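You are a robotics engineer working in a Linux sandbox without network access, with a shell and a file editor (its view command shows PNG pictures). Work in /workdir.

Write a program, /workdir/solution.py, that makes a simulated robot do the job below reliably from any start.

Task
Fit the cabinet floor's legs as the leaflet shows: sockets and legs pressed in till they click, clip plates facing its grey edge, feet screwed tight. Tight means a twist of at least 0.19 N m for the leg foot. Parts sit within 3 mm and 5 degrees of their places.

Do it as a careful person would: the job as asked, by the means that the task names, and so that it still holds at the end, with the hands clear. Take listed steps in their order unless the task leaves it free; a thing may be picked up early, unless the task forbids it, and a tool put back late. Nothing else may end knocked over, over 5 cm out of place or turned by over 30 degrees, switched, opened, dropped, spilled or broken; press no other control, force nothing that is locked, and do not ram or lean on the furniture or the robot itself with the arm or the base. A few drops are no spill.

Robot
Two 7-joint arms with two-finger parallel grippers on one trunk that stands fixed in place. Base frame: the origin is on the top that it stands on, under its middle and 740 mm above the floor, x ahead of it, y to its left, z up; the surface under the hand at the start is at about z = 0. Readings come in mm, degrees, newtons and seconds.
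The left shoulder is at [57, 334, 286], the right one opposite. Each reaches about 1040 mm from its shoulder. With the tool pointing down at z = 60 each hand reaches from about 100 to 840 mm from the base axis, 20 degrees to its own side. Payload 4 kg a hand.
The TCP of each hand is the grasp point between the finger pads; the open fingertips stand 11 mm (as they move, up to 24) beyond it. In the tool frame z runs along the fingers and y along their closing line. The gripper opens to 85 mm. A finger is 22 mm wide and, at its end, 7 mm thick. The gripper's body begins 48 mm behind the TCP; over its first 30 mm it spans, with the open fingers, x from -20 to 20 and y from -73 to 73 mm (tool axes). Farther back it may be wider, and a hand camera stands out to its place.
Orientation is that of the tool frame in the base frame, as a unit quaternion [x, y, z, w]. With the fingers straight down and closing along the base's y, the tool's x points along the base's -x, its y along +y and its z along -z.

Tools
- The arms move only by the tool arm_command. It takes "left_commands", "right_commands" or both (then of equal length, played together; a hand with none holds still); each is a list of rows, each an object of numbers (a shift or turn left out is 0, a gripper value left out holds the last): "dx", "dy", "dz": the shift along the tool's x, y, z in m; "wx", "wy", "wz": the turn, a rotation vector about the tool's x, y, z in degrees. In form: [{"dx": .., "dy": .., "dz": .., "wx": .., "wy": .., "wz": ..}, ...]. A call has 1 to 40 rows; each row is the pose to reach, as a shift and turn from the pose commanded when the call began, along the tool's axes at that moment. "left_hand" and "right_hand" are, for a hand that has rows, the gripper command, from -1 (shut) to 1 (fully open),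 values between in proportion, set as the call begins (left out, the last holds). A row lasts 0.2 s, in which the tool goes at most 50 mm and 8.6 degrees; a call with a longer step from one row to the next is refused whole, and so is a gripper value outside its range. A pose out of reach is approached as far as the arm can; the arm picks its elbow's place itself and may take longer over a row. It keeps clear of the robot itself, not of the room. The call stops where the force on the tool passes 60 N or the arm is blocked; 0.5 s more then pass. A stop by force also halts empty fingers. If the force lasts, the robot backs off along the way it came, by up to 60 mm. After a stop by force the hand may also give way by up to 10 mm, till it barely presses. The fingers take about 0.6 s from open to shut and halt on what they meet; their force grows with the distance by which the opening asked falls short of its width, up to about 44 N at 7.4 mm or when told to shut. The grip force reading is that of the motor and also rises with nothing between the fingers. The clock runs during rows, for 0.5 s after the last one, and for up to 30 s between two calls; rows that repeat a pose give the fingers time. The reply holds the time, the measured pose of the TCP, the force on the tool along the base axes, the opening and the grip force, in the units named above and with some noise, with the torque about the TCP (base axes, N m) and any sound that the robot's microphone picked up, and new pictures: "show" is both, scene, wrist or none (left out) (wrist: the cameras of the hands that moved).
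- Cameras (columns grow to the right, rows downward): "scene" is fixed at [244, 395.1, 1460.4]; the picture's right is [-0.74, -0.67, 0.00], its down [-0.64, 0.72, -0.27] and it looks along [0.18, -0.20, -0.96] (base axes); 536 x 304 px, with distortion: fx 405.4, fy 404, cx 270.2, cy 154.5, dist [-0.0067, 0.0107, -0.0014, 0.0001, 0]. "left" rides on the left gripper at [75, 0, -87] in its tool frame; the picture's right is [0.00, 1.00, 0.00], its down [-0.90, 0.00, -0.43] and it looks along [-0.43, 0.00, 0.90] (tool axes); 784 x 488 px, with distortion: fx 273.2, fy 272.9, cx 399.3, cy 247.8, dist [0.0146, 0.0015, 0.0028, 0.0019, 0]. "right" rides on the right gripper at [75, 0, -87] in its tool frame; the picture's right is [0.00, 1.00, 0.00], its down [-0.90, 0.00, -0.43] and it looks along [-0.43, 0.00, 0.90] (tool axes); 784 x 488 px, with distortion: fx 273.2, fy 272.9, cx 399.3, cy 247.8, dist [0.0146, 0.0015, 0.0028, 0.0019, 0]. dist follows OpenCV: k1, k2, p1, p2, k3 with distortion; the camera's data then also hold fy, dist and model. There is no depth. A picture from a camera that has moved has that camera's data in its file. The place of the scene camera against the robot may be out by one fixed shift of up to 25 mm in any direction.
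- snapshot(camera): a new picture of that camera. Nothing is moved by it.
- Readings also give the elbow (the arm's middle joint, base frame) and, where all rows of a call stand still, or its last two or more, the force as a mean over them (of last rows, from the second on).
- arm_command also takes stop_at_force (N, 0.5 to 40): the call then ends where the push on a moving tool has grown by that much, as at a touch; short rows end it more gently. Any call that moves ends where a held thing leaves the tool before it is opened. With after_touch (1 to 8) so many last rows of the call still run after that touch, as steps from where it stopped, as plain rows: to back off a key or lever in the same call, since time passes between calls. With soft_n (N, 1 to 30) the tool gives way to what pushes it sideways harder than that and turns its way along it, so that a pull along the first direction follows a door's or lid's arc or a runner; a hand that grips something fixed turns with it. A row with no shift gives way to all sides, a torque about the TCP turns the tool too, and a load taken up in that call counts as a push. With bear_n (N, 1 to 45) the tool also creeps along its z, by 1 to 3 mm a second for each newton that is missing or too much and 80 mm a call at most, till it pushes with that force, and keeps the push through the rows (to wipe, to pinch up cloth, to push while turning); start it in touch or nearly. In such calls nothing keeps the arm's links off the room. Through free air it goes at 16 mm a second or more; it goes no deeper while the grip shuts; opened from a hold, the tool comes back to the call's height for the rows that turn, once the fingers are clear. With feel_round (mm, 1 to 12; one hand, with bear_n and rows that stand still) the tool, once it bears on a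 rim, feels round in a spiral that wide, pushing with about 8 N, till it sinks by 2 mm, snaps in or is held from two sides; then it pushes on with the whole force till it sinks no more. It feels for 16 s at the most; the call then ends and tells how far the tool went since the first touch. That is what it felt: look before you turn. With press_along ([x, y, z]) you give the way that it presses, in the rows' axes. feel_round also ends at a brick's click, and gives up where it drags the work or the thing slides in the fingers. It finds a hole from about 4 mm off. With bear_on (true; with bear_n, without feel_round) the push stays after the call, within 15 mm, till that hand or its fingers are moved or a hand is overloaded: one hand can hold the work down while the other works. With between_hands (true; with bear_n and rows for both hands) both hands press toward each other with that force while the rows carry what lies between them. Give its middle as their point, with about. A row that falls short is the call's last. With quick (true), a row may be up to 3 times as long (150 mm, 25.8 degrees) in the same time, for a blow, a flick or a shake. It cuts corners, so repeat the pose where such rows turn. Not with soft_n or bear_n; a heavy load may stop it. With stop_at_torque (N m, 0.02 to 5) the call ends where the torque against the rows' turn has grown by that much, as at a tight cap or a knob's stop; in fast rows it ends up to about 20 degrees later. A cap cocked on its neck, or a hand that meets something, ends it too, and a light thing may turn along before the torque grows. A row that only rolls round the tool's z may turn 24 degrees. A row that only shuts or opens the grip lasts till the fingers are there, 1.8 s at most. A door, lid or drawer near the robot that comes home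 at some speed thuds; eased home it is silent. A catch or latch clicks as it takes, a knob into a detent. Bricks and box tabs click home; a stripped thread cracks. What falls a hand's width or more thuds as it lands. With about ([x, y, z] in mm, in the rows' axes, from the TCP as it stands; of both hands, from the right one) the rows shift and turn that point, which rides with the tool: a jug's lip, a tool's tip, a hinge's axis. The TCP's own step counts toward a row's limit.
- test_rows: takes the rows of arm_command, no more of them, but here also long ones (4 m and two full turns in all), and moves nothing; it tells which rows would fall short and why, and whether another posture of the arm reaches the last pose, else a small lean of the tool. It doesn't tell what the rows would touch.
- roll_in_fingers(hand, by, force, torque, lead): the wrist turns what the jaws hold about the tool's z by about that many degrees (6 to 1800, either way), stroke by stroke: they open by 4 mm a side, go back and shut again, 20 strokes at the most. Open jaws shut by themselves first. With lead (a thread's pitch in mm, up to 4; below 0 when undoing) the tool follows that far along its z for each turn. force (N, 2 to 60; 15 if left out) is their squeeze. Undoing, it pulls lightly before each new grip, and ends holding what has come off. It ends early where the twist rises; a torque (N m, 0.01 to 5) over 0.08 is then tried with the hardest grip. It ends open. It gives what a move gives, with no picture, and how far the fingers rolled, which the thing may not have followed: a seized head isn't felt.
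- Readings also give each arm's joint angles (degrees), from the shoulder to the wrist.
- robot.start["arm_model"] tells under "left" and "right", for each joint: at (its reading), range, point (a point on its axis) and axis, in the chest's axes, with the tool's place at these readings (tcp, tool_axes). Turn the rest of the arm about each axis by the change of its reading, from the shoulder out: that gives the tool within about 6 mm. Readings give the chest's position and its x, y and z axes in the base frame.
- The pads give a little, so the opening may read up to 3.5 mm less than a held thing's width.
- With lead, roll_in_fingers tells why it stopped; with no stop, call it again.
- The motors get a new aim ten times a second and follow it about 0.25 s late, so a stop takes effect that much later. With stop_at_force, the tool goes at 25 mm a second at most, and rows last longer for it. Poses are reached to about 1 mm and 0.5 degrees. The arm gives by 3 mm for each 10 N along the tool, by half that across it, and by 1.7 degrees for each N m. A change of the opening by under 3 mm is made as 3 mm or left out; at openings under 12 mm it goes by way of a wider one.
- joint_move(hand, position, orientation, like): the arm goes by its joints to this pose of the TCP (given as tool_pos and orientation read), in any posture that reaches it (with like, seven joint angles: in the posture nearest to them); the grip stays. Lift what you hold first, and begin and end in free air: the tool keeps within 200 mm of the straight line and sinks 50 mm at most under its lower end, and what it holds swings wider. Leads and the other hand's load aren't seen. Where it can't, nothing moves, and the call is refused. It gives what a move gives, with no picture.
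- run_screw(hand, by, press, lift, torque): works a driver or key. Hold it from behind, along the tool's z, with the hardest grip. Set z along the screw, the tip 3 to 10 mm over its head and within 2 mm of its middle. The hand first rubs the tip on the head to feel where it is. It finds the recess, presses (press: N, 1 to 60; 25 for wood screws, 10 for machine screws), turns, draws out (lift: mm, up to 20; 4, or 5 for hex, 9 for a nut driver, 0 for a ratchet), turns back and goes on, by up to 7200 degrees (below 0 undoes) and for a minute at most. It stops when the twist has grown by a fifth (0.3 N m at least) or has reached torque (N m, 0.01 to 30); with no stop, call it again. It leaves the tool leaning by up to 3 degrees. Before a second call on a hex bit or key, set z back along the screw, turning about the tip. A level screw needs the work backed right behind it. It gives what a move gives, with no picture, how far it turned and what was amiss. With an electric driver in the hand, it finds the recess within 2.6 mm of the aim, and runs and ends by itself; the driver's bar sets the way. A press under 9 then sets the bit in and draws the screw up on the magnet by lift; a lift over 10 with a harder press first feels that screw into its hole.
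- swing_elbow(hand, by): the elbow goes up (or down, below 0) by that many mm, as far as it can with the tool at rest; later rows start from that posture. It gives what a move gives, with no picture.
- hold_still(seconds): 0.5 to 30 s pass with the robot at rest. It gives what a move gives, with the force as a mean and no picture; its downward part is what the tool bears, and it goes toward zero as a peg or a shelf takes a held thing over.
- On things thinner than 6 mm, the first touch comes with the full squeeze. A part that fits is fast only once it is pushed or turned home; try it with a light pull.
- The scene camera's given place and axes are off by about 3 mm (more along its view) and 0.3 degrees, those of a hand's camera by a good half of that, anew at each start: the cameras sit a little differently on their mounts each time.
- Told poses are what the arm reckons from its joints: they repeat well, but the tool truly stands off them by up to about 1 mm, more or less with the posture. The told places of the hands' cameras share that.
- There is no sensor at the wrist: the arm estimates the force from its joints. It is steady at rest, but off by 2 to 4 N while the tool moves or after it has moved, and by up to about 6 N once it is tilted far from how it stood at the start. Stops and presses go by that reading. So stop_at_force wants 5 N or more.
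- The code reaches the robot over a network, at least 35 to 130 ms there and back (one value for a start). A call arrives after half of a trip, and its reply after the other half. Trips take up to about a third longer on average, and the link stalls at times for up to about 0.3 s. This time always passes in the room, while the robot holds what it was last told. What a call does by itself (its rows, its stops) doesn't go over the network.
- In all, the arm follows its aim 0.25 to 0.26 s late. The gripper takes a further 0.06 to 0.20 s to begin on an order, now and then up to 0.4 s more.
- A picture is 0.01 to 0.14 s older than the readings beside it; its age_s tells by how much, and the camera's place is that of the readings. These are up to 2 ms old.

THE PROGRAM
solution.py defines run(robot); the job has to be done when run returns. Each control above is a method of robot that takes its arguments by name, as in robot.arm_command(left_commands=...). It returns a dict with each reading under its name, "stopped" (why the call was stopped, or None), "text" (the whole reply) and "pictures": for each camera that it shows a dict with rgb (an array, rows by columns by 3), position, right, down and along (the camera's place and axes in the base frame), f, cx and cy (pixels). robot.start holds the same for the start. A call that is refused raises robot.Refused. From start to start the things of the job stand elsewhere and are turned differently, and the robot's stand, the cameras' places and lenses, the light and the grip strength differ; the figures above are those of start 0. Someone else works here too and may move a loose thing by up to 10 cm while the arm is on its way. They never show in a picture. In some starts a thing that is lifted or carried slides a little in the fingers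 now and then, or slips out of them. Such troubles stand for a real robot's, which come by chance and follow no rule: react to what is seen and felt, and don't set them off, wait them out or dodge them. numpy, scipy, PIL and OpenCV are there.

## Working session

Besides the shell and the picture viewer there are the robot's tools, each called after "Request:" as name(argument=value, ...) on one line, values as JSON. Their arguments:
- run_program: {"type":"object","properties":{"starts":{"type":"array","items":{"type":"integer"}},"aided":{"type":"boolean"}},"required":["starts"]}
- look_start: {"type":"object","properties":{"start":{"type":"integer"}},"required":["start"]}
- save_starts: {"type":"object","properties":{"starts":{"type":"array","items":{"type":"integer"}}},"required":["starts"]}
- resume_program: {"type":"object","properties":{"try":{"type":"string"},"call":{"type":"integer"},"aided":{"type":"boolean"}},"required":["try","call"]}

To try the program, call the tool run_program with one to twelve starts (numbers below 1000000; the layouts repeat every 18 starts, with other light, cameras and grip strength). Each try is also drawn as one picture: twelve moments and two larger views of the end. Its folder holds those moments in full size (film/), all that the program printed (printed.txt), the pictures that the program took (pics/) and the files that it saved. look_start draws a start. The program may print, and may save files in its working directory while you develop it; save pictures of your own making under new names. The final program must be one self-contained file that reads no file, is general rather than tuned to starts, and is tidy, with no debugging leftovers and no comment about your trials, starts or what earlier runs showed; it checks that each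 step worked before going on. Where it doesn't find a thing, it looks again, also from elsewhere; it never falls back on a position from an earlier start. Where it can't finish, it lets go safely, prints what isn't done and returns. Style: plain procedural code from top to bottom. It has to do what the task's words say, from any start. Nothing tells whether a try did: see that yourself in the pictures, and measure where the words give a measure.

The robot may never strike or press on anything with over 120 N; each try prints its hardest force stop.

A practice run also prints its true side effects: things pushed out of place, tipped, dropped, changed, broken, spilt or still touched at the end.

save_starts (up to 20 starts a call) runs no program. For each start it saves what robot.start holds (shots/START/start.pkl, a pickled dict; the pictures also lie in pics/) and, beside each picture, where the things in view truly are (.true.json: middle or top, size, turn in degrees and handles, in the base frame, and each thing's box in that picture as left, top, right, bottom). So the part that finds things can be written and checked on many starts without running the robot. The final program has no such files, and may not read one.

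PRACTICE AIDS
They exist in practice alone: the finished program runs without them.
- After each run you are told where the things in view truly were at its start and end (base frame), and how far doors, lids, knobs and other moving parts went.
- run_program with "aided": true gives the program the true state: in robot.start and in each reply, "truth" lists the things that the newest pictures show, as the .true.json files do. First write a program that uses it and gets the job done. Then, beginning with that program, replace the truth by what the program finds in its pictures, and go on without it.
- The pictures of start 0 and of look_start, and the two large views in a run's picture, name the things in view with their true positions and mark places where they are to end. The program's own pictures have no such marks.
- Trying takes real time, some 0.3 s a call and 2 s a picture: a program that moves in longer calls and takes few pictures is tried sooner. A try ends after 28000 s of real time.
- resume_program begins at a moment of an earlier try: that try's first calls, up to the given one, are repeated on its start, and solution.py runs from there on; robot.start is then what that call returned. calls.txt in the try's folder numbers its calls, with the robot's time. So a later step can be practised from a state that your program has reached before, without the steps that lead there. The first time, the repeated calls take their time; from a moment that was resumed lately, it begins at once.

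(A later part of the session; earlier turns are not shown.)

```bash
cd /workdir && ls && wc -l src/*.py && cat src/a_head.py src/b_geom.py
```

```text
dev
pics
runs
shots
solution.py
src
start0
tmp
   56 src/a_head.py
  127 src/b_geom.py
  117 src/c_room.py
  200 src/d_move.py
  365 src/e_see.py
  165 src/f_look.py
  520 src/g_task.py
 1550 total
"""Fit the cabinet floor's sockets, legs, toe kick clips and feet, in the leaflet's order.

Lengths are in mm, angles in degrees; a pose is a 4 x 4 matrix in the base frame.
A part's own frame has its origin in the middle of its lower face and z along its axis, as it
stands when fitted; a clip's x points to its plate. The board's x points to its grey edge.
"""
import cv2
import numpy as np
from scipy.spatial.transform import Rotation

HANDS = ("left", "right")
UP = np.array([0.0, 0.0, 1.0])

# The parts as stacks of cylinders: radius, lower end, upper end.
SHAPES = {
    "socket": [(16.8, 0.0, 9.3), (28.0, 9.3, 12.8), (21.0, 12.8, 36.5)],
    "leg": [(16.0, 0.0, 58.0), (13.8, 58.0, 79.5), (12.8, 79.5, 84.5)],
    "clip": [(21.0, 0.0, 18.0)],
    "foot": [(19.8, 0.0, 32.0), (27.0, 32.0, 40.6)],
}
BORES = {"socket": 17.5, "clip": 16.6}
CLIP_LENGTH, PLATE_FACE, PLATE_THICKNESS, PLATE_WIDTH, NECK_WIDTH = 57.0, 36.0, 4.0, 40.0, 12.0
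BOARD_TOP, GREY_EDGE, HOLE_RADIUS = 20.0, 6.0, 17.7
BOARD_X, BOARD_Y = (-108.0, 120.0), (-185.0, 185.0)
HOLES = np.array([[65.0, -135.0], [65.0, 135.0], [-65.0, -135.0], [-65.0, 135.0]])
LEAFLET_WIDTH, LEAFLET_RISE, LEAFLET_RUN, LEAFLET_DEPTH = 420.0, 265.0, 135.0, 193.0

# The leaflet's steps: how many of each part, and to which holes they go.
PLACES = {"socket": (0, 1, 2, 3), "leg": (0, 1, 2, 3), "clip": (0, 1), "foot": (0, 1, 2, 3)}
# Height of a part's lower face: as it meets what takes it, loosely in, and home.
HEIGHTS = {"socket": (20.0, 12.0, 11.0), "leg": (47.5, 26.0, 25.0), "clip": (109.5, 80.0, 47.0), "foot": (109.5, 92.0, 83.0)}
# A grip: the width held, the height that the fingertips keep, and how far they reach past the part's axis.
GRIPS = {"socket": (41.0, 17.0, 12.0), "leg": (32.0, 28.0, 6.5), "clip": (42.0, 4.0, 12.0), "foot": (53.0, 24.0, 12.0)}
UPSIDE_DOWN_GRIPS = {"socket": (55.0, 12.0, 12.0), "leg": (32.0, 28.0, 6.5), "foot": (40.0, 16.0, 12.0)}
# The opening at which the fingertips stand on a part's top.
PRESS_GAPS = {"socket": 30.0, "leg": 0.0, "clip": 36.0, "foot": 0.0}
PITCH, TWIST = 3.0, 0.35

# How a part may lie, as the tilt of its axis and its spin about it; the first way is the usual one.
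RESTS = {"socket": [(0, 0), (106, 0), (180, 0)], "leg": [(90, 0), (0, 0), (180, 0)],
         "clip": [(0, 0), (90, 88.5), (90, 0)], "foot": [(0, 0), (78, 0), (180, 0)]}

# Colours are logarithms, taken against the table's: lightness, blue over yellow, red over green.
COLOUR_AXES = np.float32([[1 / 3, -0.5, 1], [1 / 3, -0.5, -1], [1 / 3, 1, 0]])
BOARD_TINT = np.array([0.3, -0.18, 0.1])
LIGHTNESS = {"socket": (-9.0, -1.3, -0.4), "leg": (-0.7, 0.05, 0.7), "clip": (-0.25, 0.3, 9.0),
             "foot": (-1.9, -0.65, 0.1)}

# The robot as spheres: x, y, z, radius.
HAND_BODY = np.array([
    [0, -20, -72, 24], [0, 20, -72, 24], [0, 0, -112, 40], [0, 0, -145, 40], [0, 0, -185, 40],
    [0, 0, -225, 41], [0, 0, -265, 44], [83, -9, -99, 21], [83, 9, -99, 21], [55, 0, -117, 16],
    [-41, 0, -94, 22], [-41, 0, -110, 22], [62, -27, -152, 22], [62, 27, -152, 22],
    [66, 0, -152, 22]], float)
MAST = np.array([[0, 0, 15, 58], [0, 0, 55, 52], [42, 0, 92, 30], [-60, 0, 95, 40], [-110, 0, 100, 40]]
                + [[-10 - 0.23 * s, 0, 105 + s, 30] for s in range(0, 900, 30)], float)


# ---------------------------------------------------------------- poses

def turn(axis, angle):
    """Poses turned about axis 0, 1 or 2; the angle may be an array."""
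    a = np.radians(angle)
    pose = np.tile(np.eye(4), np.shape(a) + (1, 1))
    i, j = (axis + 1) % 3, (axis + 2) % 3
    pose[..., i, i] = pose[..., j, j] = np.cos(a)
    pose[..., j, i] = np.sin(a)
    pose[..., i, j] = -np.sin(a)
    return pose


def shift(x=0.0, y=0.0, z=0.0):
    pose = np.eye(4)
    pose[:3, 3] = x, y, z
    return pose


def nudge(values):
    """The pose of a shift and a rotation vector."""
    pose = shift(*values[:3])
    pose[:3, :3] = Rotation.from_rotvec(values[3:], degrees=True).as_matrix()
    return pose


def carry(pose, points):
    """Points of a frame, given in the frame outside it; poses may be stacked."""
    return np.asarray(points, float) @ np.swapaxes(pose[..., :3, :3], -1, -2) + (
        pose[..., :3, 3] if np.ndim(points) == 1 else pose[..., None, :3, 3])


def wrap(angle):
    return (angle + 180.0) % 360.0 - 180.0


def heading(vector):
    return np.degrees(np.arctan2(vector[..., 1], vector[..., 0]))


def length(vectors):
    return np.linalg.norm(vectors, axis=-1)


def grid(xs, ys, z):
    return np.stack(np.meshgrid(xs, ys, [z], indexing="ij"), axis=-1)[:, :, 0].astype(float)


def middle(part):
    return carry(part["pose"], [0, 0, SHAPES[part["kind"]][-1][2] / 2])


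def cylinders(kind):
    """A part's bulk: x, y, radius, lower and upper end of each cylinder."""
    pieces = [(0.0, 0.0) + piece for piece in SHAPES[kind]]
    if kind == "clip":
        ends = SHAPES[kind][0][1:]
        pieces += [(x, 0.0, NECK_WIDTH / 2) + ends for x in (23.0, 29.5)]
        pieces += [(PLATE_FACE - PLATE_THICKNESS / 2, y, 2.1) + ends for y in np.linspace(-18, 18, 11)]
    return np.array(pieces)


def resting(kind, tilt, spin):
    """A part's pose as it rests on a level face, with its middle over the origin."""
    pose = turn(1, tilt) @ turn(2, spin) @ shift(0, 0, -SHAPES[kind][-1][2] / 2)
    lowest = min(carry(pose, [x, y, z])[2] - r * length(pose[2, :2]) for x, y, r, *ends in cylinders(kind) for z in ends)
    return shift(0, 0, -lowest) @ pose


# ---------------------------------------------------------------- the arms' kinematics

def arm_geometry(start, hand):
    """The arm stretched straight up: its links, the senses of its joints and their ranges."""
    model = start["arm_model"][hand]
    pose, points, axes = shift(*start["chest position"]), [], []
    for angle, point, axis in zip(model["at"], model["point"], model["axis"]):
        points.append(carry(pose, point))
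        axes.append(pose[:3, :3] @ axis)
        pose = pose @ nudge(np.r_[point, -angle * np.array(axis) / length(axis)]) @ shift(*-np.array(point))
    points = np.array(points + [carry(pose, model["tcp"])])
    return {"points": points, "sense": np.sign(np.sum(axes, axis=1)), "range": np.array(model["range"], float)}


def arm_frames(arm, joints):
    """For rows of joint angles: the tool's poses and the places of the seven joints."""
    joints = np.atleast_2d(joints) * arm["sense"]
    pose, places = np.tile(shift(*arm["points"][0]), (len(joints), 1, 1)), []
    for i, link in enumerate(np.diff(arm["points"], axis=0)):
        places.append(pose[:, :3, 3])
        pose = pose @ turn(1 if i % 2 else 2, joints[:, i]) @ shift(*link)
    return pose @ turn(2, 180.0), np.stack(places, axis=1)


def arm_joints(arm, poses, swivel, flip):
    """Joint angles for tool poses, given the third joint and the wrist's side; NaN out of reach."""
    p = arm["points"]
    upper, fore, hand = p[3, 2] - p[1, 2], p[5, 2] - p[3, 2], p[7, 2] - p[5, 2]
    inner, outer = p[2, 1] - p[0, 1], p[6, 1] - p[2, 1]
    d = poses[:, :3, 3] - hand * poses[:, :3, 2] - [p[0, 0], p[0, 1], p[1, 2]]
    a3 = np.radians(swivel) + np.zeros(len(poses))
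    s3, c3 = np.sin(a3), np.cos(a3)
    rest = (d ** 2).sum(1) - upper ** 2 - fore ** 2 - inner ** 2 - outer ** 2 - 2 * inner * outer * c3
    with np.errstate(invalid="ignore"):
        a4 = np.arctan2(inner * s3, upper) + np.arccos(rest / (2 * fore * np.hypot(upper, inner * s3)))
        out = fore * np.sin(a4)
        wx, wy, wz = out * c3 - outer * s3, out * s3 + outer * c3 + inner, upper + fore * np.cos(a4)
        a2 = np.arccos(d[:, 2] / np.hypot(wx, wz)) - np.arctan2(wx, wz)
    a1 = np.arctan2(d[:, 1], d[:, 0]) - np.arctan2(wy, wx * np.cos(a2) + wz * np.sin(a2))
    a = np.degrees([a1, a2, a3, a4])
    forearm = turn(2, a[0]) @ turn(1, a[1]) @ turn(2, a[2]) @ turn(1, a[3])
    m = np.swapaxes(forearm, 1, 2) @ poses @ turn(2, 180.0)
    wrist = np.degrees([np.arctan2(flip * m[:, 1, 2], flip * m[:, 0, 2]), flip * np.arccos(np.clip(m[:, 2, 2], -1, 1)),
                        np.arctan2(flip * m[:, 2, 1], -flip * m[:, 2, 0])])
    return wrap(np.vstack([a, wrist]).T * arm["sense"])


def joint_room(arm, joints):
    """How far the nearest joint is from the end of its range (negative out of reach)."""
    room = np.minimum(joints - arm["range"][:, 0], arm["range"][:, 1] - joints).min(-1)
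    return np.nan_to_num(room, nan=-1.0)


def wrist_room(joints):
    """How far the wrist is from its singular posture: stretched, with its bend across the elbow's."""
    return np.hypot(np.abs(joints[..., 4]) - 90, joints[..., 5])
```

```bash
cd /workdir && cat src/c_room.py src/d_move.py
```

```text
# ---------------------------------------------------------------- room to move

def finger_tip(gap):
    """How far the fingertips stand beyond the TCP at this opening."""
    return np.sqrt(57.5 ** 2 - (gap / 2 - 5.7) ** 2) - 33.0


def hand_spheres(gap):
    """The hand in the tool's frame."""
    side, tip = gap / 2, finger_tip(gap)
    finger = [(7.3, 3.7, 3.7, 3.7), (0, 3.7, 3.7, 3.7), (4.5, 7.2, 13, 7.2), (4.5, 7.2, 24, 7.2), (5, 8, 35, 8),
              (7, 18, 47, 8), (7, 27, 52, 7), (12, 7, 46, 8)]
    spheres = [(x, side + y, tip - back, r) for x, y, back, r in finger]
    for share in (0.3, 0.6, 0.95):
        spheres.append((5, side + 27 + share * (36 - side), tip - 52 - share * (46 - 0.25 * (85 - gap) + tip - 11), 9))
        spheres.append((12, side + 7 + share * (6 - side), tip - 46 - share * (tip + 31), 8))
    mirrors = [(x, y, 1, 1) for x in (-1, 1) for y in (-1, 1)]
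    return np.vstack([(np.array(spheres)[:, None] * mirrors).reshape(-1, 4), HAND_BODY])


def arm_spheres(places):
    """Upper arm and forearm, from the shoulder to the wrist, for rows of joint places."""
    share = np.linspace(0, 1, 7)[None, :, None]
    upper = places[:, 1:2] + share * (places[:, 3:4] - places[:, 1:2])
    fore = places[:, 3:4] + share[:, 1:] * (places[:, 5:6] - places[:, 3:4])
    radii = np.array([64, 60, 52, 50, 52, 60, 64, 58, 50, 46, 46, 50, 54.0])
    return np.concatenate([upper, fore], axis=1), radii


def column_spheres(arm):
    return np.array([[*arm["points"][0, :2], z, 52.0 + z / 40] for z in range(15, 260, 30)])


def robot_spheres(cell, hand, joints):
    """An arm with its column and its hand, at these joint angles."""
    arm = cell["arms"][hand]
    tool, places = arm_frames(arm, joints)
    centres, radii = arm_spheres(places)
    own = hand_spheres(cell["now"][hand + "_finger_gap"])
    return np.vstack([column_spheres(arm), np.c_[centres[0], radii], np.c_[carry(tool[0], own[:, :3]), own[:, 3]]])


def part_spheres(kind):
    """A part in its own frame, as rings of small spheres round its cylinders' ends and middles."""
    rings = [(x + (r - 4) * np.cos(a), y + (r - 4) * np.sin(a), z, 4.0) for x, y, r, low, high in cylinders(kind)
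             for z in np.unique(np.clip(np.linspace(low + 4, high - 4, 1 + int((high - low) / 14)), 4, None))
             for a in (np.arange(8) * np.pi / 4 if r > 6 else [0.0])]
    return np.array(rings)


def outside(*excess):
    """Distance from a box or a cylinder, given how far a point is beyond each of its sides."""
    excess = np.array(excess)
    return np.sqrt((np.maximum(excess, 0) ** 2).sum(0)) + np.minimum(excess.max(0), 0)


def part_distance(part, points):
    p = carry(np.linalg.inv(part["pose"]), points)
    return np.min([outside(np.hypot(p[..., 0] - x, p[..., 1] - y) - r, np.maximum(low - p[..., 2], p[..., 2] - high))
                   for x, y, r, low, high in cylinders(part["kind"])], axis=0)


def board_distance(cell, points):
    p = carry(np.linalg.inv(cell["board"]), points)
    return outside(np.maximum(BOARD_X[0] - p[..., 0], p[..., 0] - BOARD_X[1]), np.abs(p[..., 1]) - BOARD_Y[1],
                   p[..., 2] - BOARD_TOP)


def leaflet_distance(cell, points):
    """The leaflet stands as a wedge; its frame lies in the middle of its lower edge, x to the front."""
    p = carry(np.linalg.inv(cell["leaflet"]), points)
    face = (p[..., 0] * LEAFLET_RISE + p[..., 2] * LEAFLET_RUN) / np.hypot(LEAFLET_RISE, LEAFLET_RUN)
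    section = np.max([face, p[..., 2] - LEAFLET_RISE, -LEAFLET_DEPTH - p[..., 0]], axis=0)
    return outside(section, np.abs(p[..., 1]) - LEAFLET_WIDTH / 2)


def wall_distance(cell, points):
    """Behind the board, only what the leaflet and the robot itself take up is known to be free."""
    to_board = np.linalg.inv(cell["board"])
    taken = [carry(to_board, arm["points"][0])[0] - 100 for arm in cell["arms"].values()]
    taken.append(carry(to_board @ cell["leaflet"], [-LEAFLET_DEPTH - 20, 0, 0])[0])
    return carry(to_board, points)[..., 0] - min(taken)


def sphere_distance(spheres, points):
    squares = (points ** 2).sum(-1)[..., None] - 2 * points @ spheres[:, :3].T + (spheres[:, :3] ** 2).sum(-1)
    return (np.sqrt(np.maximum(squares, 0)) - spheres[:, 3]).min(-1)


def clearance(cell, hand, joints, spheres, skip=(), floor=0.0):
    """For rows of joint angles, the least room round the arm and the spheres that ride with its tool.

    The other arm is taken to be at its rest. What is known less well counts as nearer, the table and
    the board as farther. Till the leaflet is found, all up to its height counts as taken.
    """
    arm, other = cell["arms"][hand], HANDS[hand == "left"]
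    tool, places = arm_frames(arm, joints)
    links, link_radii = arm_spheres(places)
    riding, radii = carry(tool, spheres[:, :3]), spheres[:, 3]
    points, sizes = np.concatenate([links[:, 2:], riding], axis=1), np.r_[link_radii[2:], radii]
    fixed = np.vstack([MAST, robot_spheres(cell, other, cell["rest"][other])])
    room = np.minimum(sphere_distance(fixed, points) - 10 - sizes, 4 * (points[..., 2] - floor - sizes))
    if cell["leaflet"] is None:
        room = np.minimum(room, points[..., 2] - LEAFLET_RISE - sizes)
    else:
        room = np.min([room, leaflet_distance(cell, points) - 8 - sizes, wall_distance(cell, points) - sizes,
                       4 * (board_distance(cell, points) - sizes)], axis=0)
    low, sizes = points[..., 2] - sizes < 190, np.broadcast_to(sizes, room.shape)
    for part in cell["parts"]:
        near = low & (length(points[..., :2] - part["pose"][:2, 3]) < sizes + 130)
        if near.any() and not any(part is skipped for skipped in skip):
            room[near] = np.minimum(room[near], part_distance(part, points[near]) - sizes[near])
    own = np.minimum(sphere_distance(column_spheres(arm), riding),
                     (length(riding[:, :, None] - links[:, None, :5]) - link_radii[:5]).min(-1)) - 10
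    return np.minimum(room.min(1), (own - radii).min(1))


# ---------------------------------------------------------------- moving

def send(cell, control, **arguments):
    """Call the robot, and keep its readings and what it heard; a refused call counts as stopped."""
    try:
        reply = getattr(cell["robot"], control)(**arguments)
    except cell["robot"].Refused:
        return {"stopped": "refused"}
    cell["now"].update(reply)
    if reply.get("heard"):
        cell["heard"] += " " + str(reply["heard"])
    return reply


def joints_now(cell, hand):
    return np.array(cell["now"][hand + "_joint angles"], float)


def tool_now(cell, hand):
    pose = shift(*cell["now"][hand + "_tool_pos"])
    pose[:3, :3] = Rotation.from_quat(cell["now"][hand + "_orientation"]).as_matrix()
    return pose


def rows_for(change, step, rest):
    """Rows that make this change of pose in steps of that many mm, then rest."""
    way = np.r_[change[:3, 3] / 1000, Rotation.from_matrix(change[:3, :3]).as_rotvec(degrees=True)]
    count = int(np.clip(np.ceil(max(1000 * length(way[:3]) / step, length(way[3:]) / 8)), 1, 40 - rest))
    return [dict(zip(("dx", "dy", "dz", "wx", "wy", "wz"), (way * min(k / count, 1)).tolist()))
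            for k in range(1, count + rest + 1)]


def go_straight(cell, hand, goal, step=30.0, rest=0, **options):
    """Move the tool along a line; tells whether it got there without a stop."""
    rows = rows_for(np.linalg.inv(cell["aim"][hand]) @ goal, step, rest)
    reply = send(cell, "arm_command", **{hand + "_commands": rows}, **options)
    cell["aim"][hand] = tool_now(cell, hand) if reply["stopped"] else goal
    return not reply["stopped"]


def go_up(cell, hand, by, step=30.0, **options):
    return go_straight(cell, hand, shift(0, 0, by) @ cell["aim"][hand], step, **options)


def draw_back(cell, hand, by):
    """Lift the empty hand off the work. Leaving a thing that it pressed may stop it once."""
    goal = shift(0, 0, by) @ tool_now(cell, hand)
    return go_straight(cell, hand, goal) or go_straight(cell, hand, goal)


def push_now(cell, hand):
    return cell["now"][hand + "_ft_force"][2]


def set_gap(cell, hand, gap):
    value = float(np.clip(gap / 42.6 - 1, -1, 1))
    send(cell, "arm_command", **{hand + "_commands": [{}], hand + "_hand": value})
    return cell["now"][hand + "_finger_gap"]


def load_spheres(cell, hand):
    """The hand as it is now, with what it holds."""
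    spheres, part = hand_spheres(cell["now"][hand + "_finger_gap"]), cell["held"][hand]
    if part is None:
        return spheres
    own = part_spheres(part["kind"])
    return np.vstack([spheres, np.c_[carry(part["in_hand"], own[:, :3]), own[:, 3]]])


def travel_cost(start, ends):
    return length((ends - start) * [1.5, 1.5, 1.0, 1.0, 0.6, 0.6, 0.3])


def find_way(cell, hand, goal):
    """Corners of a free way in joint space from where the arm stands to the goal, or None.

    Two trees grow from the ends till they meet. Near the ends the way may be as tight as they are.
    """
    arm, start, spheres = cell["arms"][hand], joints_now(cell, hand), load_spheres(cell, hand)
    ends = np.array([start, goal])
    end_rooms = clearance(cell, hand, ends, spheres, floor=50.0)

    def advance(a, b):
        steps = np.linspace(a, b, 3 + int(travel_cost(a, b) / 3))
        allowed = (end_rooms - 3 + 0.3 * np.maximum(travel_cost(ends, steps[:, None]) - 6, 0)).min(1)
        for k in range(0, len(steps), 12):
            tight = clearance(cell, hand, steps[k:k + 12], spheres, floor=50.0) < np.minimum(allowed[k:k + 12], 25.0)
            if tight.any():
                return steps[max(k + np.argmax(tight) - 3, 0)]
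        return b

    def grow(tree, target):
        branch = min(tree, key=lambda branch: travel_cost(branch[-1], target))
        tree.append(branch + [advance(branch[-1], target)])
        return tree[-1]

    trees, random = ([[start]], [[goal]]), cell["random"]
    for count in range(600):
        target = start + random.uniform(0, 1) * (goal - start)
        target += random.normal(0, min(0.5 + count / 60, 2), 7) * [25, 25, 15, 25, 30, 30, 30]
        target[3] = max(target[3], 20)
        first = grow(trees[count % 2], np.clip(target, *(arm["range"] + [5, -5]).T) if count else goal)
        second = grow(trees[1 - count % 2], first[-1])
        if second[-1] is first[-1]:
            way = (first + second[-2::-1])[::1 - 2 * (count % 2)]
            break
    else:
        return None
    for _ in range(3):
        fine = np.vstack([np.linspace(a, b, 4)[:-1] for a, b in zip(way, way[1:])] + [goal])
        way, k = [start], 0
        while k < len(fine) - 1:
            k = next((j for j in range(len(fine) - 1, k, -1) if np.array_equal(advance(fine[k], fine[j]), fine[j])), k + 1)
            way.append(fine[k])
    return way


def hops(arm, a, b):
    """Split a line in joint space so that the tool keeps near the chord of each piece."""
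    tips = arm_frames(arm, np.linspace(a, b, 9))[0][:, :3, 3]
    bulge, dip = length(tips - np.linspace(tips[0], tips[-1], 9)).max(), tips[[0, -1], 2].min() - tips[:, 2].min()
    if bulge < 90 and dip < 25 and np.abs(b - a).max() < 100:
        return [b]
    return hops(arm, a, (a + b) / 2) + hops(arm, (a + b) / 2, b)


def swing(cell, hand, joints, splits=3):
    """One move by the joints. With a load the arm refuses some that it will make in halves."""
    pose = arm_frames(cell["arms"][hand], joints)[0][0]
    stopped = send(cell, "joint_move", hand=hand, position=pose[:3, 3].tolist(), like=joints.tolist(),
                   orientation=Rotation.from_matrix(pose[:3, :3]).as_quat().tolist())["stopped"]
    if stopped == "refused" and splits:
        return all(swing(cell, hand, half, splits - 1) for half in ((joints_now(cell, hand) + joints) / 2, joints))
    cell["aim"][hand] = tool_now(cell, hand) if stopped else pose
    return not stopped and length(tool_now(cell, hand)[:3, 3] - pose[:3, 3]) < 10


def go_to(cell, hand, goal):
    """Take the arm to these joint angles by a free way, the other one resting; tells whether it got there."""
    other = HANDS[hand == "left"]
    if cell["busy"] == other and not go_to(cell, other, rest_posture(cell, other)):
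        return False
    cell["busy"] = hand
    way = find_way(cell, hand, goal)
    return way is not None and all(swing(cell, hand, joints)
                                   for a, b in zip(way, way[1:]) for joints in hops(cell["arms"][hand], a, b))


def postures(cell, hand, poses, swivels=(0, -30, 30, -65, 65)):
    """All postures for stacks of tool poses, each stack being passed along a line.

    Gives the stacks' numbers, the joint angles at their poses and how awkward each posture is.
    """
    arm, found = cell["arms"][hand], []
    for swivel in swivels:
        for flip in (1, -1):
            joints = arm_joints(arm, poses.reshape(-1, 4, 4), swivel, flip).reshape(poses.shape[:2] + (7,))
            room = joint_room(arm, joints).min(1)
            steady = np.abs(joints - joints[:, :1]).max((1, 2)) < 55
            good = np.flatnonzero((room > 5) & steady & (joints[..., 3].min(1) > 12) & (wrist_room(joints).min(1) > 20))
            straight = np.maximum(25 - np.abs(joints[good][..., [3, 5]]).min(1), 0) @ [12, 4]
            found.append((good, joints[good], abs(swivel) + 3 * np.maximum(20 - room[good], 0) + straight))
    return [np.concatenate(column) for column in zip(*found)]


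def best_posture(cell, hand, stacks, spheres, skip=()):
    """The easiest free posture for one of these stacks of tool poses: its cost, its stack, its first joints."""
    numbers, joints, costs = postures(cell, hand, stacks)
    costs = costs + 0.3 * travel_cost(joints_now(cell, hand), joints[:, 0]) + 25 * (cell["busy"] != hand)
    costs += cell["random"].uniform(0, 1 + 20 * cell["setbacks"], len(costs))
    best, order = (np.inf, None, None), np.argsort(costs)
    for batch in np.split(order, np.arange(16, len(order), 16)):
        if len(batch) == 0 or costs[batch[0]] > best[0]:
            break
        room = clearance(cell, hand, joints[batch].reshape(-1, 7), spheres, skip).reshape(len(batch), -1).min(1)
        totals = np.where(room > 1, costs[batch] + 30 * np.maximum(11 - room, 0), np.inf)
        k = int(np.argmin(totals))
        if totals[k] < best[0]:
            best = (totals[k], stacks[numbers[batch[k]]], joints[batch[k], 0])
    return best


def rest_posture(cell, hand):
    """Where an arm waits; its hand may stay turned as it is."""
    if cell["leaflet"] is not None:
        cell["rest"][hand][6] = np.clip(joints_now(cell, hand)[6], -150, 150)
    return cell["rest"][hand]


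def fold_away(cell, hand):
    """Find the arm a place to wait in, high over its own side and clear of the wall, and go there."""
    for bearing in (50, 25, 0, -15):
        rest = np.array([bearing if hand == "left" else -bearing, -5, 0, 95, 0, 90, 0]) * cell["arms"][hand]["sense"]
        turned = rest + np.arange(-150, 151, 50)[:, None] * np.eye(7)[6]
        rest[6] = np.clip(joints_now(cell, hand)[6], -150, 150)
        if clearance(cell, hand, turned, hand_spheres(85)).min() > 15 and go_to(cell, hand, rest):
            cell["rest"][hand], cell["busy"] = rest, None
            return
```

```bash
cd /workdir && cat src/g_task.py
```

```text
# ---------------------------------------------------------------- picking up and putting in

def grips(kind, upside_down=False):
    """The ways to hold a part, the best first: how awkward each is, the tool's pose in the part's frame, the width held.

    The fingers always close across the part's axis; the tool leans from that axis.
    """
    width, low, depth = (UPSIDE_DOWN_GRIPS if upside_down else GRIPS)[kind]
    own = shift(0, 0, SHAPES[kind][-1][2]) @ turn(0, 180) if upside_down else np.eye(4)
    holds, ways = [(0, own @ shift(0, 0, low), width)], []
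    if kind == "leg":
        holds.append((200, own @ shift(0, 0, 3), width))
    if kind == "clip":
        holds = [(30 * (about % 180 > 0), turn(2, about) @ holds[0][1], width) for about in (0, 180, 25, -25, 155, -155)]
        holds += [(40, shift(PLATE_FACE - CLIP_LENGTH / 2, 0, low) @ turn(2, about), CLIP_LENGTH) for about in (90, -90)]
    for cost, hold, width in holds:
        for lean in (0, 15, 30, 45, 60, 90, 110, 130):
            rise = depth * abs(np.cos(np.radians(lean))) + 11 * np.sin(np.radians(lean))
            ways += [(cost + 4 * abs(lean - 45 * (kind == "leg")),
                      hold @ shift(0, 0, rise) @ turn(1, 180 + signed) @ shift(0, 0, depth - finger_tip(width)), width)
                     for signed in {lean, -lean}]
    return sorted(ways, key=lambda way: way[0])


def alike(kind, pose, step=15):
    """The poses in which a part fills the same room, with its y level; a clip is the same either face up."""
    upright = abs(pose[2, 2]) > 0.9
    if kind == "clip":
        return np.array([pose] + [pose @ shift(0, 0, SHAPES[kind][0][2]) @ turn(0, 180)] * (not upright))
    return pose @ turn(2, np.arange(0, 360, step if upright else 180))


def nearest_tool(cell, hand, tools):
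    """Of these poses, the one turned most like the tool, and by how much it differs."""
    traces = (tools[:, :3, :3] * tool_now(cell, hand)[:3, :3]).sum((1, 2))
    return tools[np.argmax(traces)], np.degrees(np.arccos(np.clip((traces.max() - 1) / 2, -1, 1)))


def approach(tools):
    """For grasping poses, the stacks that lead to them from over the part and lift it."""
    tools = tools[tools[:, 2, 2] < -0.45]
    stacks = np.stack([tools] * 4, axis=1)
    back = UP - tools[:, :3, 2]
    stacks[:, :3, :3, 3] += np.array([85, 35, 0])[:, None] * (back / length(back)[:, None])[:, None]
    stacks[:, 3, 2, 3] += 75
    return stacks


def place_of(cell, hole, height):
    return cell["board"] @ shift(*HOLES[hole], height)


def stacked_in(cell, hole):
    return [part for part in cell["parts"] if hole is not None and part["hole"] == hole]


def goals_for(cell, kind, holes):
    """Where a part may go, by preference: to a hole, or else onto the board to be taken anew.

    Each goal is a hole or None, the part's poses there, and how high over them to begin. Tightening a
    foot shifts the board a little, so the feet begin nearest to an arm's column, where reach is scarcest.
    """
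    meets, _, home = HEIGHTS[kind]
    holes = [hole for hole in holes
             if all(part_distance(part, place_of(cell, hole, meets)[:3, 3]) > 30 for part in loose_parts(cell))]
    holes.sort(key=lambda hole: min(length(place_of(cell, hole, 0)[:3, 3] - arm["points"][0]) for arm in cell["arms"].values()))
    goals = [(hole, alike(kind, place_of(cell, hole, home)), meets - home + 50) for hole in holes]
    choices = [[goal] for goal in goals] if kind == "foot" else [goals]
    spots = [cell["board"] @ shift(0, y, BOARD_TOP) for y in (0, -45, 45)]
    taken = [middle(part) for part in loose_parts(cell)]
    spots = [spot for spot in spots if not any(30 < length(place - spot[:3, 3]) < 90 for place in taken)]
    for rest in RESTS[kind][:2]:
        poses = [(spot @ turn(2, np.arange(0, 360, 15)))[:, None] @ alike(kind, resting(kind, *rest), 180) for spot in spots]
        choices.append([(None, np.reshape(some, (-1, 4, 4)), 80.0) for some in poses])
    return choices


def plan_put(cell, hand, goals, in_hand, width):
    """The easiest of these goals for a part held so: its cost, the stack, its first joints, the goal."""
    plans, spheres = [(np.inf, None, None, None)], hand_spheres(width + 16)
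    swept = np.vstack([spheres, hand_spheres(width + 2)])
    for goal in goals:
        tools, stacked = goal[1] @ np.linalg.inv(in_hand), stacked_in(cell, goal[0])
        tools = tools[tools[:, 2, 2] < -0.45]
        for part in stacked:
            tools = tools[(part_distance(part, carry(tools, swept[:, :3])) > swept[:, 3]).all(1)]
        stacks = np.stack([shift(0, 0, goal[2]) @ tools, tools], axis=1)
        plans.append(best_posture(cell, hand, stacks, spheres, stacked) + (goal,))
    return min(plans, key=lambda plan: plan[0])


def plan_pick(cell, kind, holes):
    """Choose a part, a hand and a grip that also suit where the part has to go."""
    ways = sorted([(part,) + way for part in loose_parts(cell, kind) for way in grips(kind, part["pose"][2, 2] < -0.9)],
                  key=lambda way: way[1])
    for goals in goals_for(cell, kind, holes):
        best, puts = (np.inf,), {}
        for part, awkward, grip, width in ways:
            for hand in HANDS if best[0] > awkward + 60 else ():
                key = (hand, grip.tobytes())
                if puts.get(key) == np.inf:
                    continue
                stacks = approach(alike(kind, part["pose"]) @ grip)
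                cost, _, joints = best_posture(cell, hand, stacks, hand_spheres(width + 16), [part])
                if awkward + cost < best[0]:
                    if key not in puts:
                        puts[key] = plan_put(cell, hand, goals, np.linalg.inv(grip), width)[0]
                    best = min(best, (awkward + cost + puts[key], hand, part, grip, width, joints), key=lambda plan: plan[0])
        if best[0] < np.inf:
            return best[1:]
    return None


def free_along(cell, hand, stack, skip):
    """Whether the hand has room at these poses, the arm keeping the posture that it has."""
    now = joints_now(cell, hand)
    joints = arm_joints(cell["arms"][hand], stack, now[2] * cell["arms"][hand]["sense"][2],
                        np.sign(now[5] * cell["arms"][hand]["sense"][5]))
    spheres = hand_spheres(cell["now"][hand + "_finger_gap"])
    return np.isfinite(joints).all() and clearance(cell, hand, joints, spheres, skip).min() > -2


def pick_up(cell, hand, part, grip, width, joints):
    """Look at a part from close by, take it and lift it; tells whether it is in the hand."""
    kind = part["kind"]
    if not go_to(cell, hand, joints):
        return False
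    set_gap(cell, hand, width + 16)
    part = seen_again(cell, hand, part)
    if part is None:
        return False
    grasp, turned = nearest_tool(cell, hand, alike(kind, part["pose"]) @ grip)
    part["pose"], stacks = grasp @ np.linalg.inv(grip), approach(grasp[None])
    if turned > 15 or len(stacks) == 0 or not free_along(cell, hand, stacks[0], [part]):
        return False
    over, near, _, lifted = stacks[0]
    if go_straight(cell, hand, shift(*(near[:3, 3] - over[:3, 3]) * 0.3) @ over) and go_straight(
            cell, hand, grasp, 5.0, stop_at_force=10):
        lying = abs(part["pose"][2, 2]) < 0.9
        spread = (1.5, 1.5, 0.6, 0, 0, 2 * (lying or kind == "clip"))
        pose, share = refit_part(cell, take_picture(cell, hand), part, shift(*middle(part)), spread)
        if share > 0.45 and abs(set_gap(cell, hand, 0) - width) < 4.5:
            forget(cell, part)
            part["in_hand"] = gripped(np.linalg.inv(tool_now(cell, hand)) @ pose, grip)
            part["width"], part["misses"], cell["held"][hand] = width, 0, part
            go_straight(cell, hand, lifted)
            return still_held(cell, hand)
        set_gap(cell, hand, width + 16)
    go_straight(cell, hand, over)
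    part["range"] = np.inf
    return False


def gripped(in_hand, grip):
    """The closing fingers bring a part midway between them, with its axis along their faces."""
    axis = in_hand[:3, 2]
    flat = axis * [1, 0, 1] / length(axis * [1, 0, 1])
    turned = nudge(np.r_[0, 0, 0, np.degrees(np.cross(axis, flat))]) @ in_hand
    turned[:3, 3] = in_hand[0, 3], np.linalg.inv(grip)[1, 3], in_hand[2, 3]
    return turned


def give_up_on(cell, part, near):
    """A part is not where it should be, so it has to be looked for, lying any way up."""
    forget(cell, part)
    cell["dropped"].add(part["kind"])
    search_anew(cell, near * [1, 1, 0])


def room_round(cell, part, moves):
    """How much room a loose part would have after each of these moves."""
    points = carry(part["pose"], part_spheres(part["kind"])[:, :3]) + moves[..., None, :]
    fixed = np.vstack([MAST] + [column_spheres(arm) for arm in cell["arms"].values()])
    rooms = [leaflet_distance(cell, points), sphere_distance(fixed, points)]
    rooms += [part_distance(other, points) for other in cell["parts"] if other is not part]
    if points[..., 2].min() < BOARD_TOP:
        rooms.append(board_distance(cell, points))
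    return np.min(rooms, axis=(0, -1))


def shove(cell, part):
    """Push a part that cannot be taken to where it has more room or is nearer, with the shut fingertips."""
    place, spheres = middle(part), hand_spheres(0)
    moves = carry(turn(2, np.arange(0, 360, 15)), [60, 0, 0])
    rooms = room_round(cell, part, moves[:, None] * np.linspace(0, 1, 5)[:, None])
    merits = np.minimum(rooms[:, -1], 70) - length(place + moves - cell["board"][:3, 3]) ** 2 / 1500
    merits += cell["random"].uniform(0, 2 * cell["setbacks"], len(moves)) + 10 * np.minimum(rooms.min(1) - rooms[:, 0], 0)
    tools = np.concatenate([turn(2, bearing) @ turn(1, 180 + tilt) @ turn(2, np.arange(0, 360, 45))
                            for tilt in (0, 25, 50) for bearing in range(0, 360 if tilt else 45, 30)])
    floor = BOARD_TOP * (board_distance(cell, place * [1, 1, 0]) < 0)
    tools[:, :3, 3] = place * [1, 1, 0] - carry(tools, [0, 0, finger_tip(0)])
    tools[:, 2, 3] += floor + 5 - (carry(tools, spheres[:, :3])[..., 2] - spheres[:, 3]).min(1)
    for move in moves[np.argsort(-merits)[:12]]:
        starts = np.stack([shift(*-share * move) @ tools for share in (0.6, 0.8, 1.0, 1.3)], axis=1)
        free = (part_distance(part, carry(starts, spheres[:, :3])) > spheres[:, 3] + 6).all(-1)
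        starts = starts[np.arange(len(tools)), np.argmax(free, axis=1)][free.any(1)]
        stacks = np.stack([shift(0, 0, 70) @ starts, starts, shift(*0.5 * move) @ tools[free.any(1)]], axis=1)
        cost, stack, joints, hand = min([best_posture(cell, hand, stacks, spheres, [part]) + (hand,) for hand in HANDS],
                                        key=lambda plan: plan[0])
        if cost < np.inf:
            set_gap(cell, hand, 0)
            if go_to(cell, hand, joints):
                if go_straight(cell, hand, stack[1], 5.0, stop_at_force=10):
                    go_straight(cell, hand, stack[2], 5.0, stop_at_force=12)
                draw_back(cell, hand, 70)
            give_up_on(cell, part, place)
            return


def take_next(cell, kind, holes):
    """Pick up a part of this kind; one that cannot be taken is looked at again, and then pushed clear."""
    find_missing(cell)
    plan, known = plan_pick(cell, kind, holes), loose_parts(cell, kind)
    if plan is not None and cell["setbacks"] % 6 < 5:
        return pick_up(cell, *plan)
    if not known:
        cell["searches"] += kind in cell["dropped"]
        cell["dropped"].add(kind)
        search_anew(cell, cell["board"][:3, 3])
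        return False
    part = known[cell["setbacks"] % len(known)] if plan is None else plan[1]
    hand = look_at(cell, middle(part)[None], np.ones(1), 220)
    seen = part if hand is None else seen_again(cell, hand, part)
    if seen is not None and seen["pose"][:3, 2] @ part["pose"][:3, 2] > 0.95:
        shove(cell, seen)
    return False


def still_held(cell, hand):
    part = cell["held"][hand]
    if part is not None and cell["now"][hand + "_finger_gap"] < part["width"] - 6:
        print("a %s slipped out of the fingers" % part["kind"])
        cell["held"][hand] = None
        give_up_on(cell, part, tool_now(cell, hand)[:3, 3])
    return cell["held"][hand] is not None


def check_hold(cell, hand, picture):
    """See whether the part has slid or turned in the fingers; the larger the change, the clearer it has to show."""
    part, tool = cell["held"][hand], tool_now(cell, hand)
    held, spin = tool @ part["in_hand"], part["kind"] == "clip"
    frame = tool @ turn(1, np.degrees(np.arctan2(part["in_hand"][0, 2], part["in_hand"][2, 2])))
    fits = [refit_part(cell, picture, dict(part, pose=held), frame, (0.7, 0.3, 0.7, 0, 0.6, spin))]
    for slide in (0 * UP, -9 * UP, -18 * UP, 9 * tool[:3, 2], 18 * tool[:3, 2]):
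        slid = dict(part, pose=shift(*slide) @ held)
        pose, share = refit_part(cell, picture, slid, frame, (3.5, 0.3, 3.5, 0, 4, 4 * spin))
        fits.append((pose, share - 0.1 - length(slide) / 200))
    pose, share = max(fits, key=lambda fit: fit[1])
    if share > 0.42:
        part["in_hand"] = np.linalg.inv(tool) @ pose


def lower_face(cell, hand):
    return (tool_now(cell, hand) @ cell["held"][hand]["in_hand"])[2, 3]


def insert(cell, hand, seat):
    """Lower a part into or onto what takes it, feeling round if it lands on the rim; tells whether it is in."""
    kind = cell["held"][hand]["kind"]
    meets, loose, home = HEIGHTS[kind]
    lowest = home if kind == "clip" else loose

    def lands(force):
        touched = not go_up(cell, hand, lowest - 11 - lower_face(cell, hand), 2.0, stop_at_force=force)
        return still_held(cell, hand) and touched

    if not go_straight(cell, hand, shift(0, 0, meets + 7 - home) @ seat, 5.0, stop_at_force=10):
        return False
    free = push_now(cell, hand)
    if not lands(8):
        return False
    if lower_face(cell, hand) > (meets + loose) / 2:
        send(cell, "arm_command", **{hand + "_commands": [{}, {}]}, bear_n=8, feel_round=5,
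             press_along=(-tool_now(cell, hand)[2, :3]).tolist())
        for _ in range(5):
            if push_now(cell, hand) - free > 4:
                go_up(cell, hand, (push_now(cell, hand) - free) / 2.5)
        cell["aim"][hand] = tool_now(cell, hand)
        if not (still_held(cell, hand) and lands(8)):
            return False
    inside = lowest - 5 < lower_face(cell, hand) < (meets + loose) / 2
    if inside and lower_face(cell, hand) > lowest + 15:
        lands(26)
    return inside


def put_down(cell, hand, holes):
    """Take what the hand holds to one of these holes, else onto the board, else back; tells whether it is in a hole."""
    part = cell["held"][hand]
    kind = part["kind"]
    for goals in goals_for(cell, kind, holes if part["misses"] < 3 else ()) + [[(None, part["pose"][None], 80.0)]]:
        _, _, joints, goal = plan_put(cell, hand, goals, part["in_hand"], part["width"])
        if goal is not None:
            break
    arrived = goal is not None and go_to(cell, hand, joints)
    if not still_held(cell, hand) or not arrived:
        part["misses"] += 1
        return False
    hole, poses, _ = goal
    before, picture = cell["board"], take_picture(cell, hand)
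    check_hold(cell, hand, picture)
    if hole is not None and not board_in_place(cell, picture):
        return False
    part["misses"] += 1
    seat, turned = nearest_tool(cell, hand, cell["board"] @ np.linalg.inv(before) @ poses @ np.linalg.inv(part["in_hand"]))
    if turned > 12 or not free_along(cell, hand, seat[None], stacked_in(cell, hole)):
        return False
    cell["heard"], pose = "", seat @ part["in_hand"]
    if hole is None:
        if go_straight(cell, hand, shift(0, 0, 12) @ seat, 5.0, stop_at_force=10):
            go_up(cell, hand, -26, 2.0, stop_at_force=8)
    elif insert(cell, hand, seat) or not still_held(cell, hand):
        face = (tool_now(cell, hand) @ part["in_hand"])[2, 3]
        pose = place_of(cell, hole, min(HEIGHTS[kind][1:], key=lambda height: abs(height - face)))
    else:
        go_up(cell, hand, 50)
        return False
    set_gap(cell, hand, part["width"] + 16)
    cell["held"][hand] = None
    cell["parts"].append({"kind": kind, "pose": pose, "hole": hole, "home": False, "range": np.inf})
    draw_back(cell, hand, 90)
    return hole is not None


# ---------------------------------------------------------------- pressing and screwing home

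def stand_over(cell, part, gap, height, hands=HANDS):
    """Bring a hand upright over a fitted part, with room to go down to that height; gives the hand, or None."""
    hole, upright = part["hole"], turn(2, np.arange(0, 360, 15)) @ turn(1, 180)
    top = max(fitted["pose"][2, 3] + SHAPES[fitted["kind"]][-1][2] for fitted in stacked_in(cell, hole))
    for over in (top + 55, top + 38):
        stacks = np.stack([place_of(cell, hole, z) @ upright for z in (over, height)], axis=1)
        plans = [best_posture(cell, hand, stacks, hand_spheres(gap), stacked_in(cell, hole)) + (hand,) for hand in hands]
        cost, _, joints, hand = min(plans, key=lambda plan: plan[0])
        if cost < np.inf:
            break
    if cost == np.inf or not go_to(cell, hand, joints) or not board_in_place(cell, take_picture(cell, hand)):
        return None
    set_gap(cell, hand, gap)
    return hand if go_straight(cell, hand, nearest_tool(cell, hand, place_of(cell, hole, over - 8) @ upright)[0]) else None


def proud(cell, hand, kind):
    """How far the fingertips are above the top that this part has when it is home."""
    return tool_now(cell, hand)[2, 3] - finger_tip(PRESS_GAPS[kind]) - HEIGHTS[kind][2] - SHAPES[kind][-1][2]


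def feel_top(cell, hand, part):
    """Set the fingertips on the part under them; tells whether it is there, and in its seat."""
    kind = part["kind"]
    _, loose, home = HEIGHTS[kind]
    touched = not go_up(cell, hand, -proud(cell, hand, kind) - 10, 3.0, stop_at_force=8)
    if touched and -5 < proud(cell, hand, kind) < loose - home + 5:
        return True
    draw_back(cell, hand, 90)
    give_up_on(cell, part, middle(part))
    return False


def press_home(cell, part):
    """Press a part with the fingertips till it clicks, or a clip till it sits on the socket."""
    kind = part["kind"]
    if kind != "clip" and "snap" in cell["heard"]:
        return True
    hand = stand_over(cell, part, PRESS_GAPS[kind], HEIGHTS[kind][2] + SHAPES[kind][-1][2] + finger_tip(PRESS_GAPS[kind]))
    if hand is None:
        return False
    free, pressed = push_now(cell, hand), False
    if not feel_top(cell, hand, part):
        return False
    for _ in range(30):
        push = push_now(cell, hand) - free
        pressed = proud(cell, hand, kind) < 1.5 and push > 25 if kind == "clip" else "snap" in cell["heard"]
        if pressed or push > 53 or not go_up(cell, hand, -np.clip((55 - push) / 3, 1.5, 6.0), 3.0, rest=1):
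            break
    draw_back(cell, hand, 85 if kind == "clip" else 50)
    return pressed


def face_front(cell, part):
    """See whether a fitted clip's plate faces the grey edge; if it does not, turn the clip on its leg."""
    hole, home = part["hole"], HEIGHTS["clip"][2]
    ahead = carry(place_of(cell, hole, 0), grid([40, 70], [-30, 0, 30], 0).reshape(-1, 3))
    part["pose"] = place_of(cell, hole, home)
    hand = look_at(cell, ahead, np.ones(len(ahead)), 170) or look_at(cell, ahead, np.ones(len(ahead)), 220)
    picture = None if hand is None else take_picture(cell, hand)
    if picture is None or not board_in_place(cell, picture):
        return False
    place = place_of(cell, hole, home)
    fits = [refit_part(cell, picture, dict(part, pose=place @ turn(2, off)), place, (0.4, 0.4, 0.6, 0, 0, 5))
            for off in (0, -15, 15)]
    pose = max(fits, key=lambda fit: fit[1])[0]
    askew = abs(wrap(heading(pose[:, 0]) - heading(place[:, 0])))
    if askew < 3:
        return True
    for _, grip, width in grips("clip"):
        for hand in HANDS:
            _, stack, joints, goal = plan_put(cell, hand, [(hole, pose[None], 100.0)], np.linalg.inv(grip), width)
            if goal is not None and go_to(cell, hand, joints):
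                set_gap(cell, hand, width + 16)
                if go_straight(cell, hand, stack[1], 5.0, stop_at_force=10):
                    set_gap(cell, hand, width - 4)
                    go_straight(cell, hand, place @ grip, 5.0, rest=2)
                    set_gap(cell, hand, width + 16)
                draw_back(cell, hand, 100)
                return False
    return askew < 4.5


def screwing_room(cell, hand, part):
    """The least room for an arm as it turns a foot, its elbow swinging to either side."""
    tools = place_of(cell, part["hole"], HEIGHTS["foot"][2]) @ turn(2, np.arange(0, 360, 30)) @ grips("foot")[0][1]
    joints = np.vstack([arm_joints(cell["arms"][hand], tools, swivel, 1) for swivel in (-60, 0, 60)])
    if not (joint_room(cell["arms"][hand], joints * [1, 1, 1, 1, 1, 1, 0]) > 3).all():
        return -np.inf
    return clearance(cell, hand, joints, hand_spheres(70), stacked_in(cell, part["hole"])).min()


def screw_home(cell, part):
    """Run a foot down its thread till the twist rises, and feel that it is down."""
    _, grip, width = grips("foot")[0]
    rooms = {hand: min(screwing_room(cell, hand, part), 25) for hand in HANDS}
    height = part["pose"][2, 3] + grip[2, 3]
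    hand = stand_over(cell, part, width + 16, height, [hand for hand in HANDS if rooms[hand] == max(rooms.values())])
    if hand is None:
        return False
    stopped = None
    if (go_up(cell, hand, height - tool_now(cell, hand)[2, 3], 5.0, stop_at_force=10)
            and abs(set_gap(cell, hand, width - 8) - width) < 4.5):
        for _ in range(4):
            stopped = stopped or send(cell, "roll_in_fingers", hand=hand, by=1300, force=20, torque=TWIST, lead=PITCH)["stopped"]
        cell["aim"][hand] = tool_now(cell, hand)
    set_gap(cell, hand, width + 16)
    draw_back(cell, hand, 40)
    set_gap(cell, hand, PRESS_GAPS["foot"])
    if not feel_top(cell, hand, part):
        return False
    above = proud(cell, hand, "foot")
    part["pose"] = place_of(cell, part["hole"], HEIGHTS["foot"][2] + max(above, 0))
    draw_back(cell, hand, 50)
    return "twist" in str(stopped) and above < 2


# ---------------------------------------------------------------- the job

def make_fast(cell, part):
    if part["kind"] == "foot":
        return screw_home(cell, part)
    return press_home(cell, part) and (part["kind"] != "clip" or face_front(cell, part))


def fit_all(cell, kind):
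    """One of the leaflet's steps; gives the holes at which it is not done."""
    while True:
        placed = [part for part in cell["parts"] if part["kind"] == kind and part["hole"] is not None]
        loose = [part for part in placed if not part["home"]]
        holes = [hole for hole in PLACES[kind] if hole not in [part["hole"] for part in placed]]
        holding = [hand for hand in HANDS if cell["held"][hand] is not None]
        cell["rounds"] += 1
        if not (holes or loose) or cell["setbacks"] > 18 or cell["rounds"] > 180:
            return holes + [part["hole"] for part in loose]
        if loose:
            part = loose[0]
            done = part["home"] = make_fast(cell, part)
            if done:
                part["pose"] = place_of(cell, part["hole"], HEIGHTS[kind][2])
                cell["setbacks"] = cell["searches"] = 0
        elif holding:
            done = put_down(cell, holding[0], holes)
        else:
            done = take_next(cell, kind, holes)
        cell["setbacks"] += not done


def begin(robot):
    start = robot.start
    cell = {"robot": robot, "now": dict(start), "heard": "", "random": np.random.default_rng(0), "busy": None,
            "arms": {hand: arm_geometry(start, hand) for hand in HANDS}, "held": dict.fromkeys(HANDS),
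            "mount": {name: np.eye(4) for name in HANDS + ("scene",)}, "cameras": {}, "aim": {}, "rest": {},
            "board": None, "leaflet": None, "parts": [], "dropped": set(),
            "setbacks": 0, "searches": 0, "rounds": 0, "located": None}
    for hand in HANDS:
        camera, tool = camera_of(start["pictures"][hand]), tool_now(cell, hand)
        cell["cameras"][hand], cell["aim"][hand] = dict(camera, pose=np.linalg.inv(tool) @ camera["pose"]), tool
        go_up(cell, hand, max(LEAFLET_RISE + 95 - tool[2, 3], 1))
        cell["rest"][hand] = joints_now(cell, hand)
    return cell


def do_job(cell):
    for kind in PLACES:
        undone = fit_all(cell, kind)
        if undone:
            print("not done: the %s at %d of the holes, and the leaflet's later steps" % (kind, len(undone)))
            break
    else:
        print("done: sockets, legs, clips and feet are fitted")
    for side in HANDS:
        for _ in range(3):
            if cell["held"][side] is not None:
                put_down(cell, side, ())
    if cell["busy"] is not None:
        go_to(cell, cell["busy"], rest_posture(cell, cell["busy"]))


def run(robot):
    cell = begin(robot)
    hand, picture = locate_board(cell)
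    if hand is None:
        print("not done: the board or the leaflet was not found, so nothing is fitted")
        return
    search_anew(cell, cell["board"][:3, 3])
    note_parts(cell, picture, picture["pose"][:3, 3], 560)
    for side in (hand, HANDS[hand == "left"]):
        fold_away(cell, side)
    for side in HANDS:
        calibrate(cell, side)
    do_job(cell)
```

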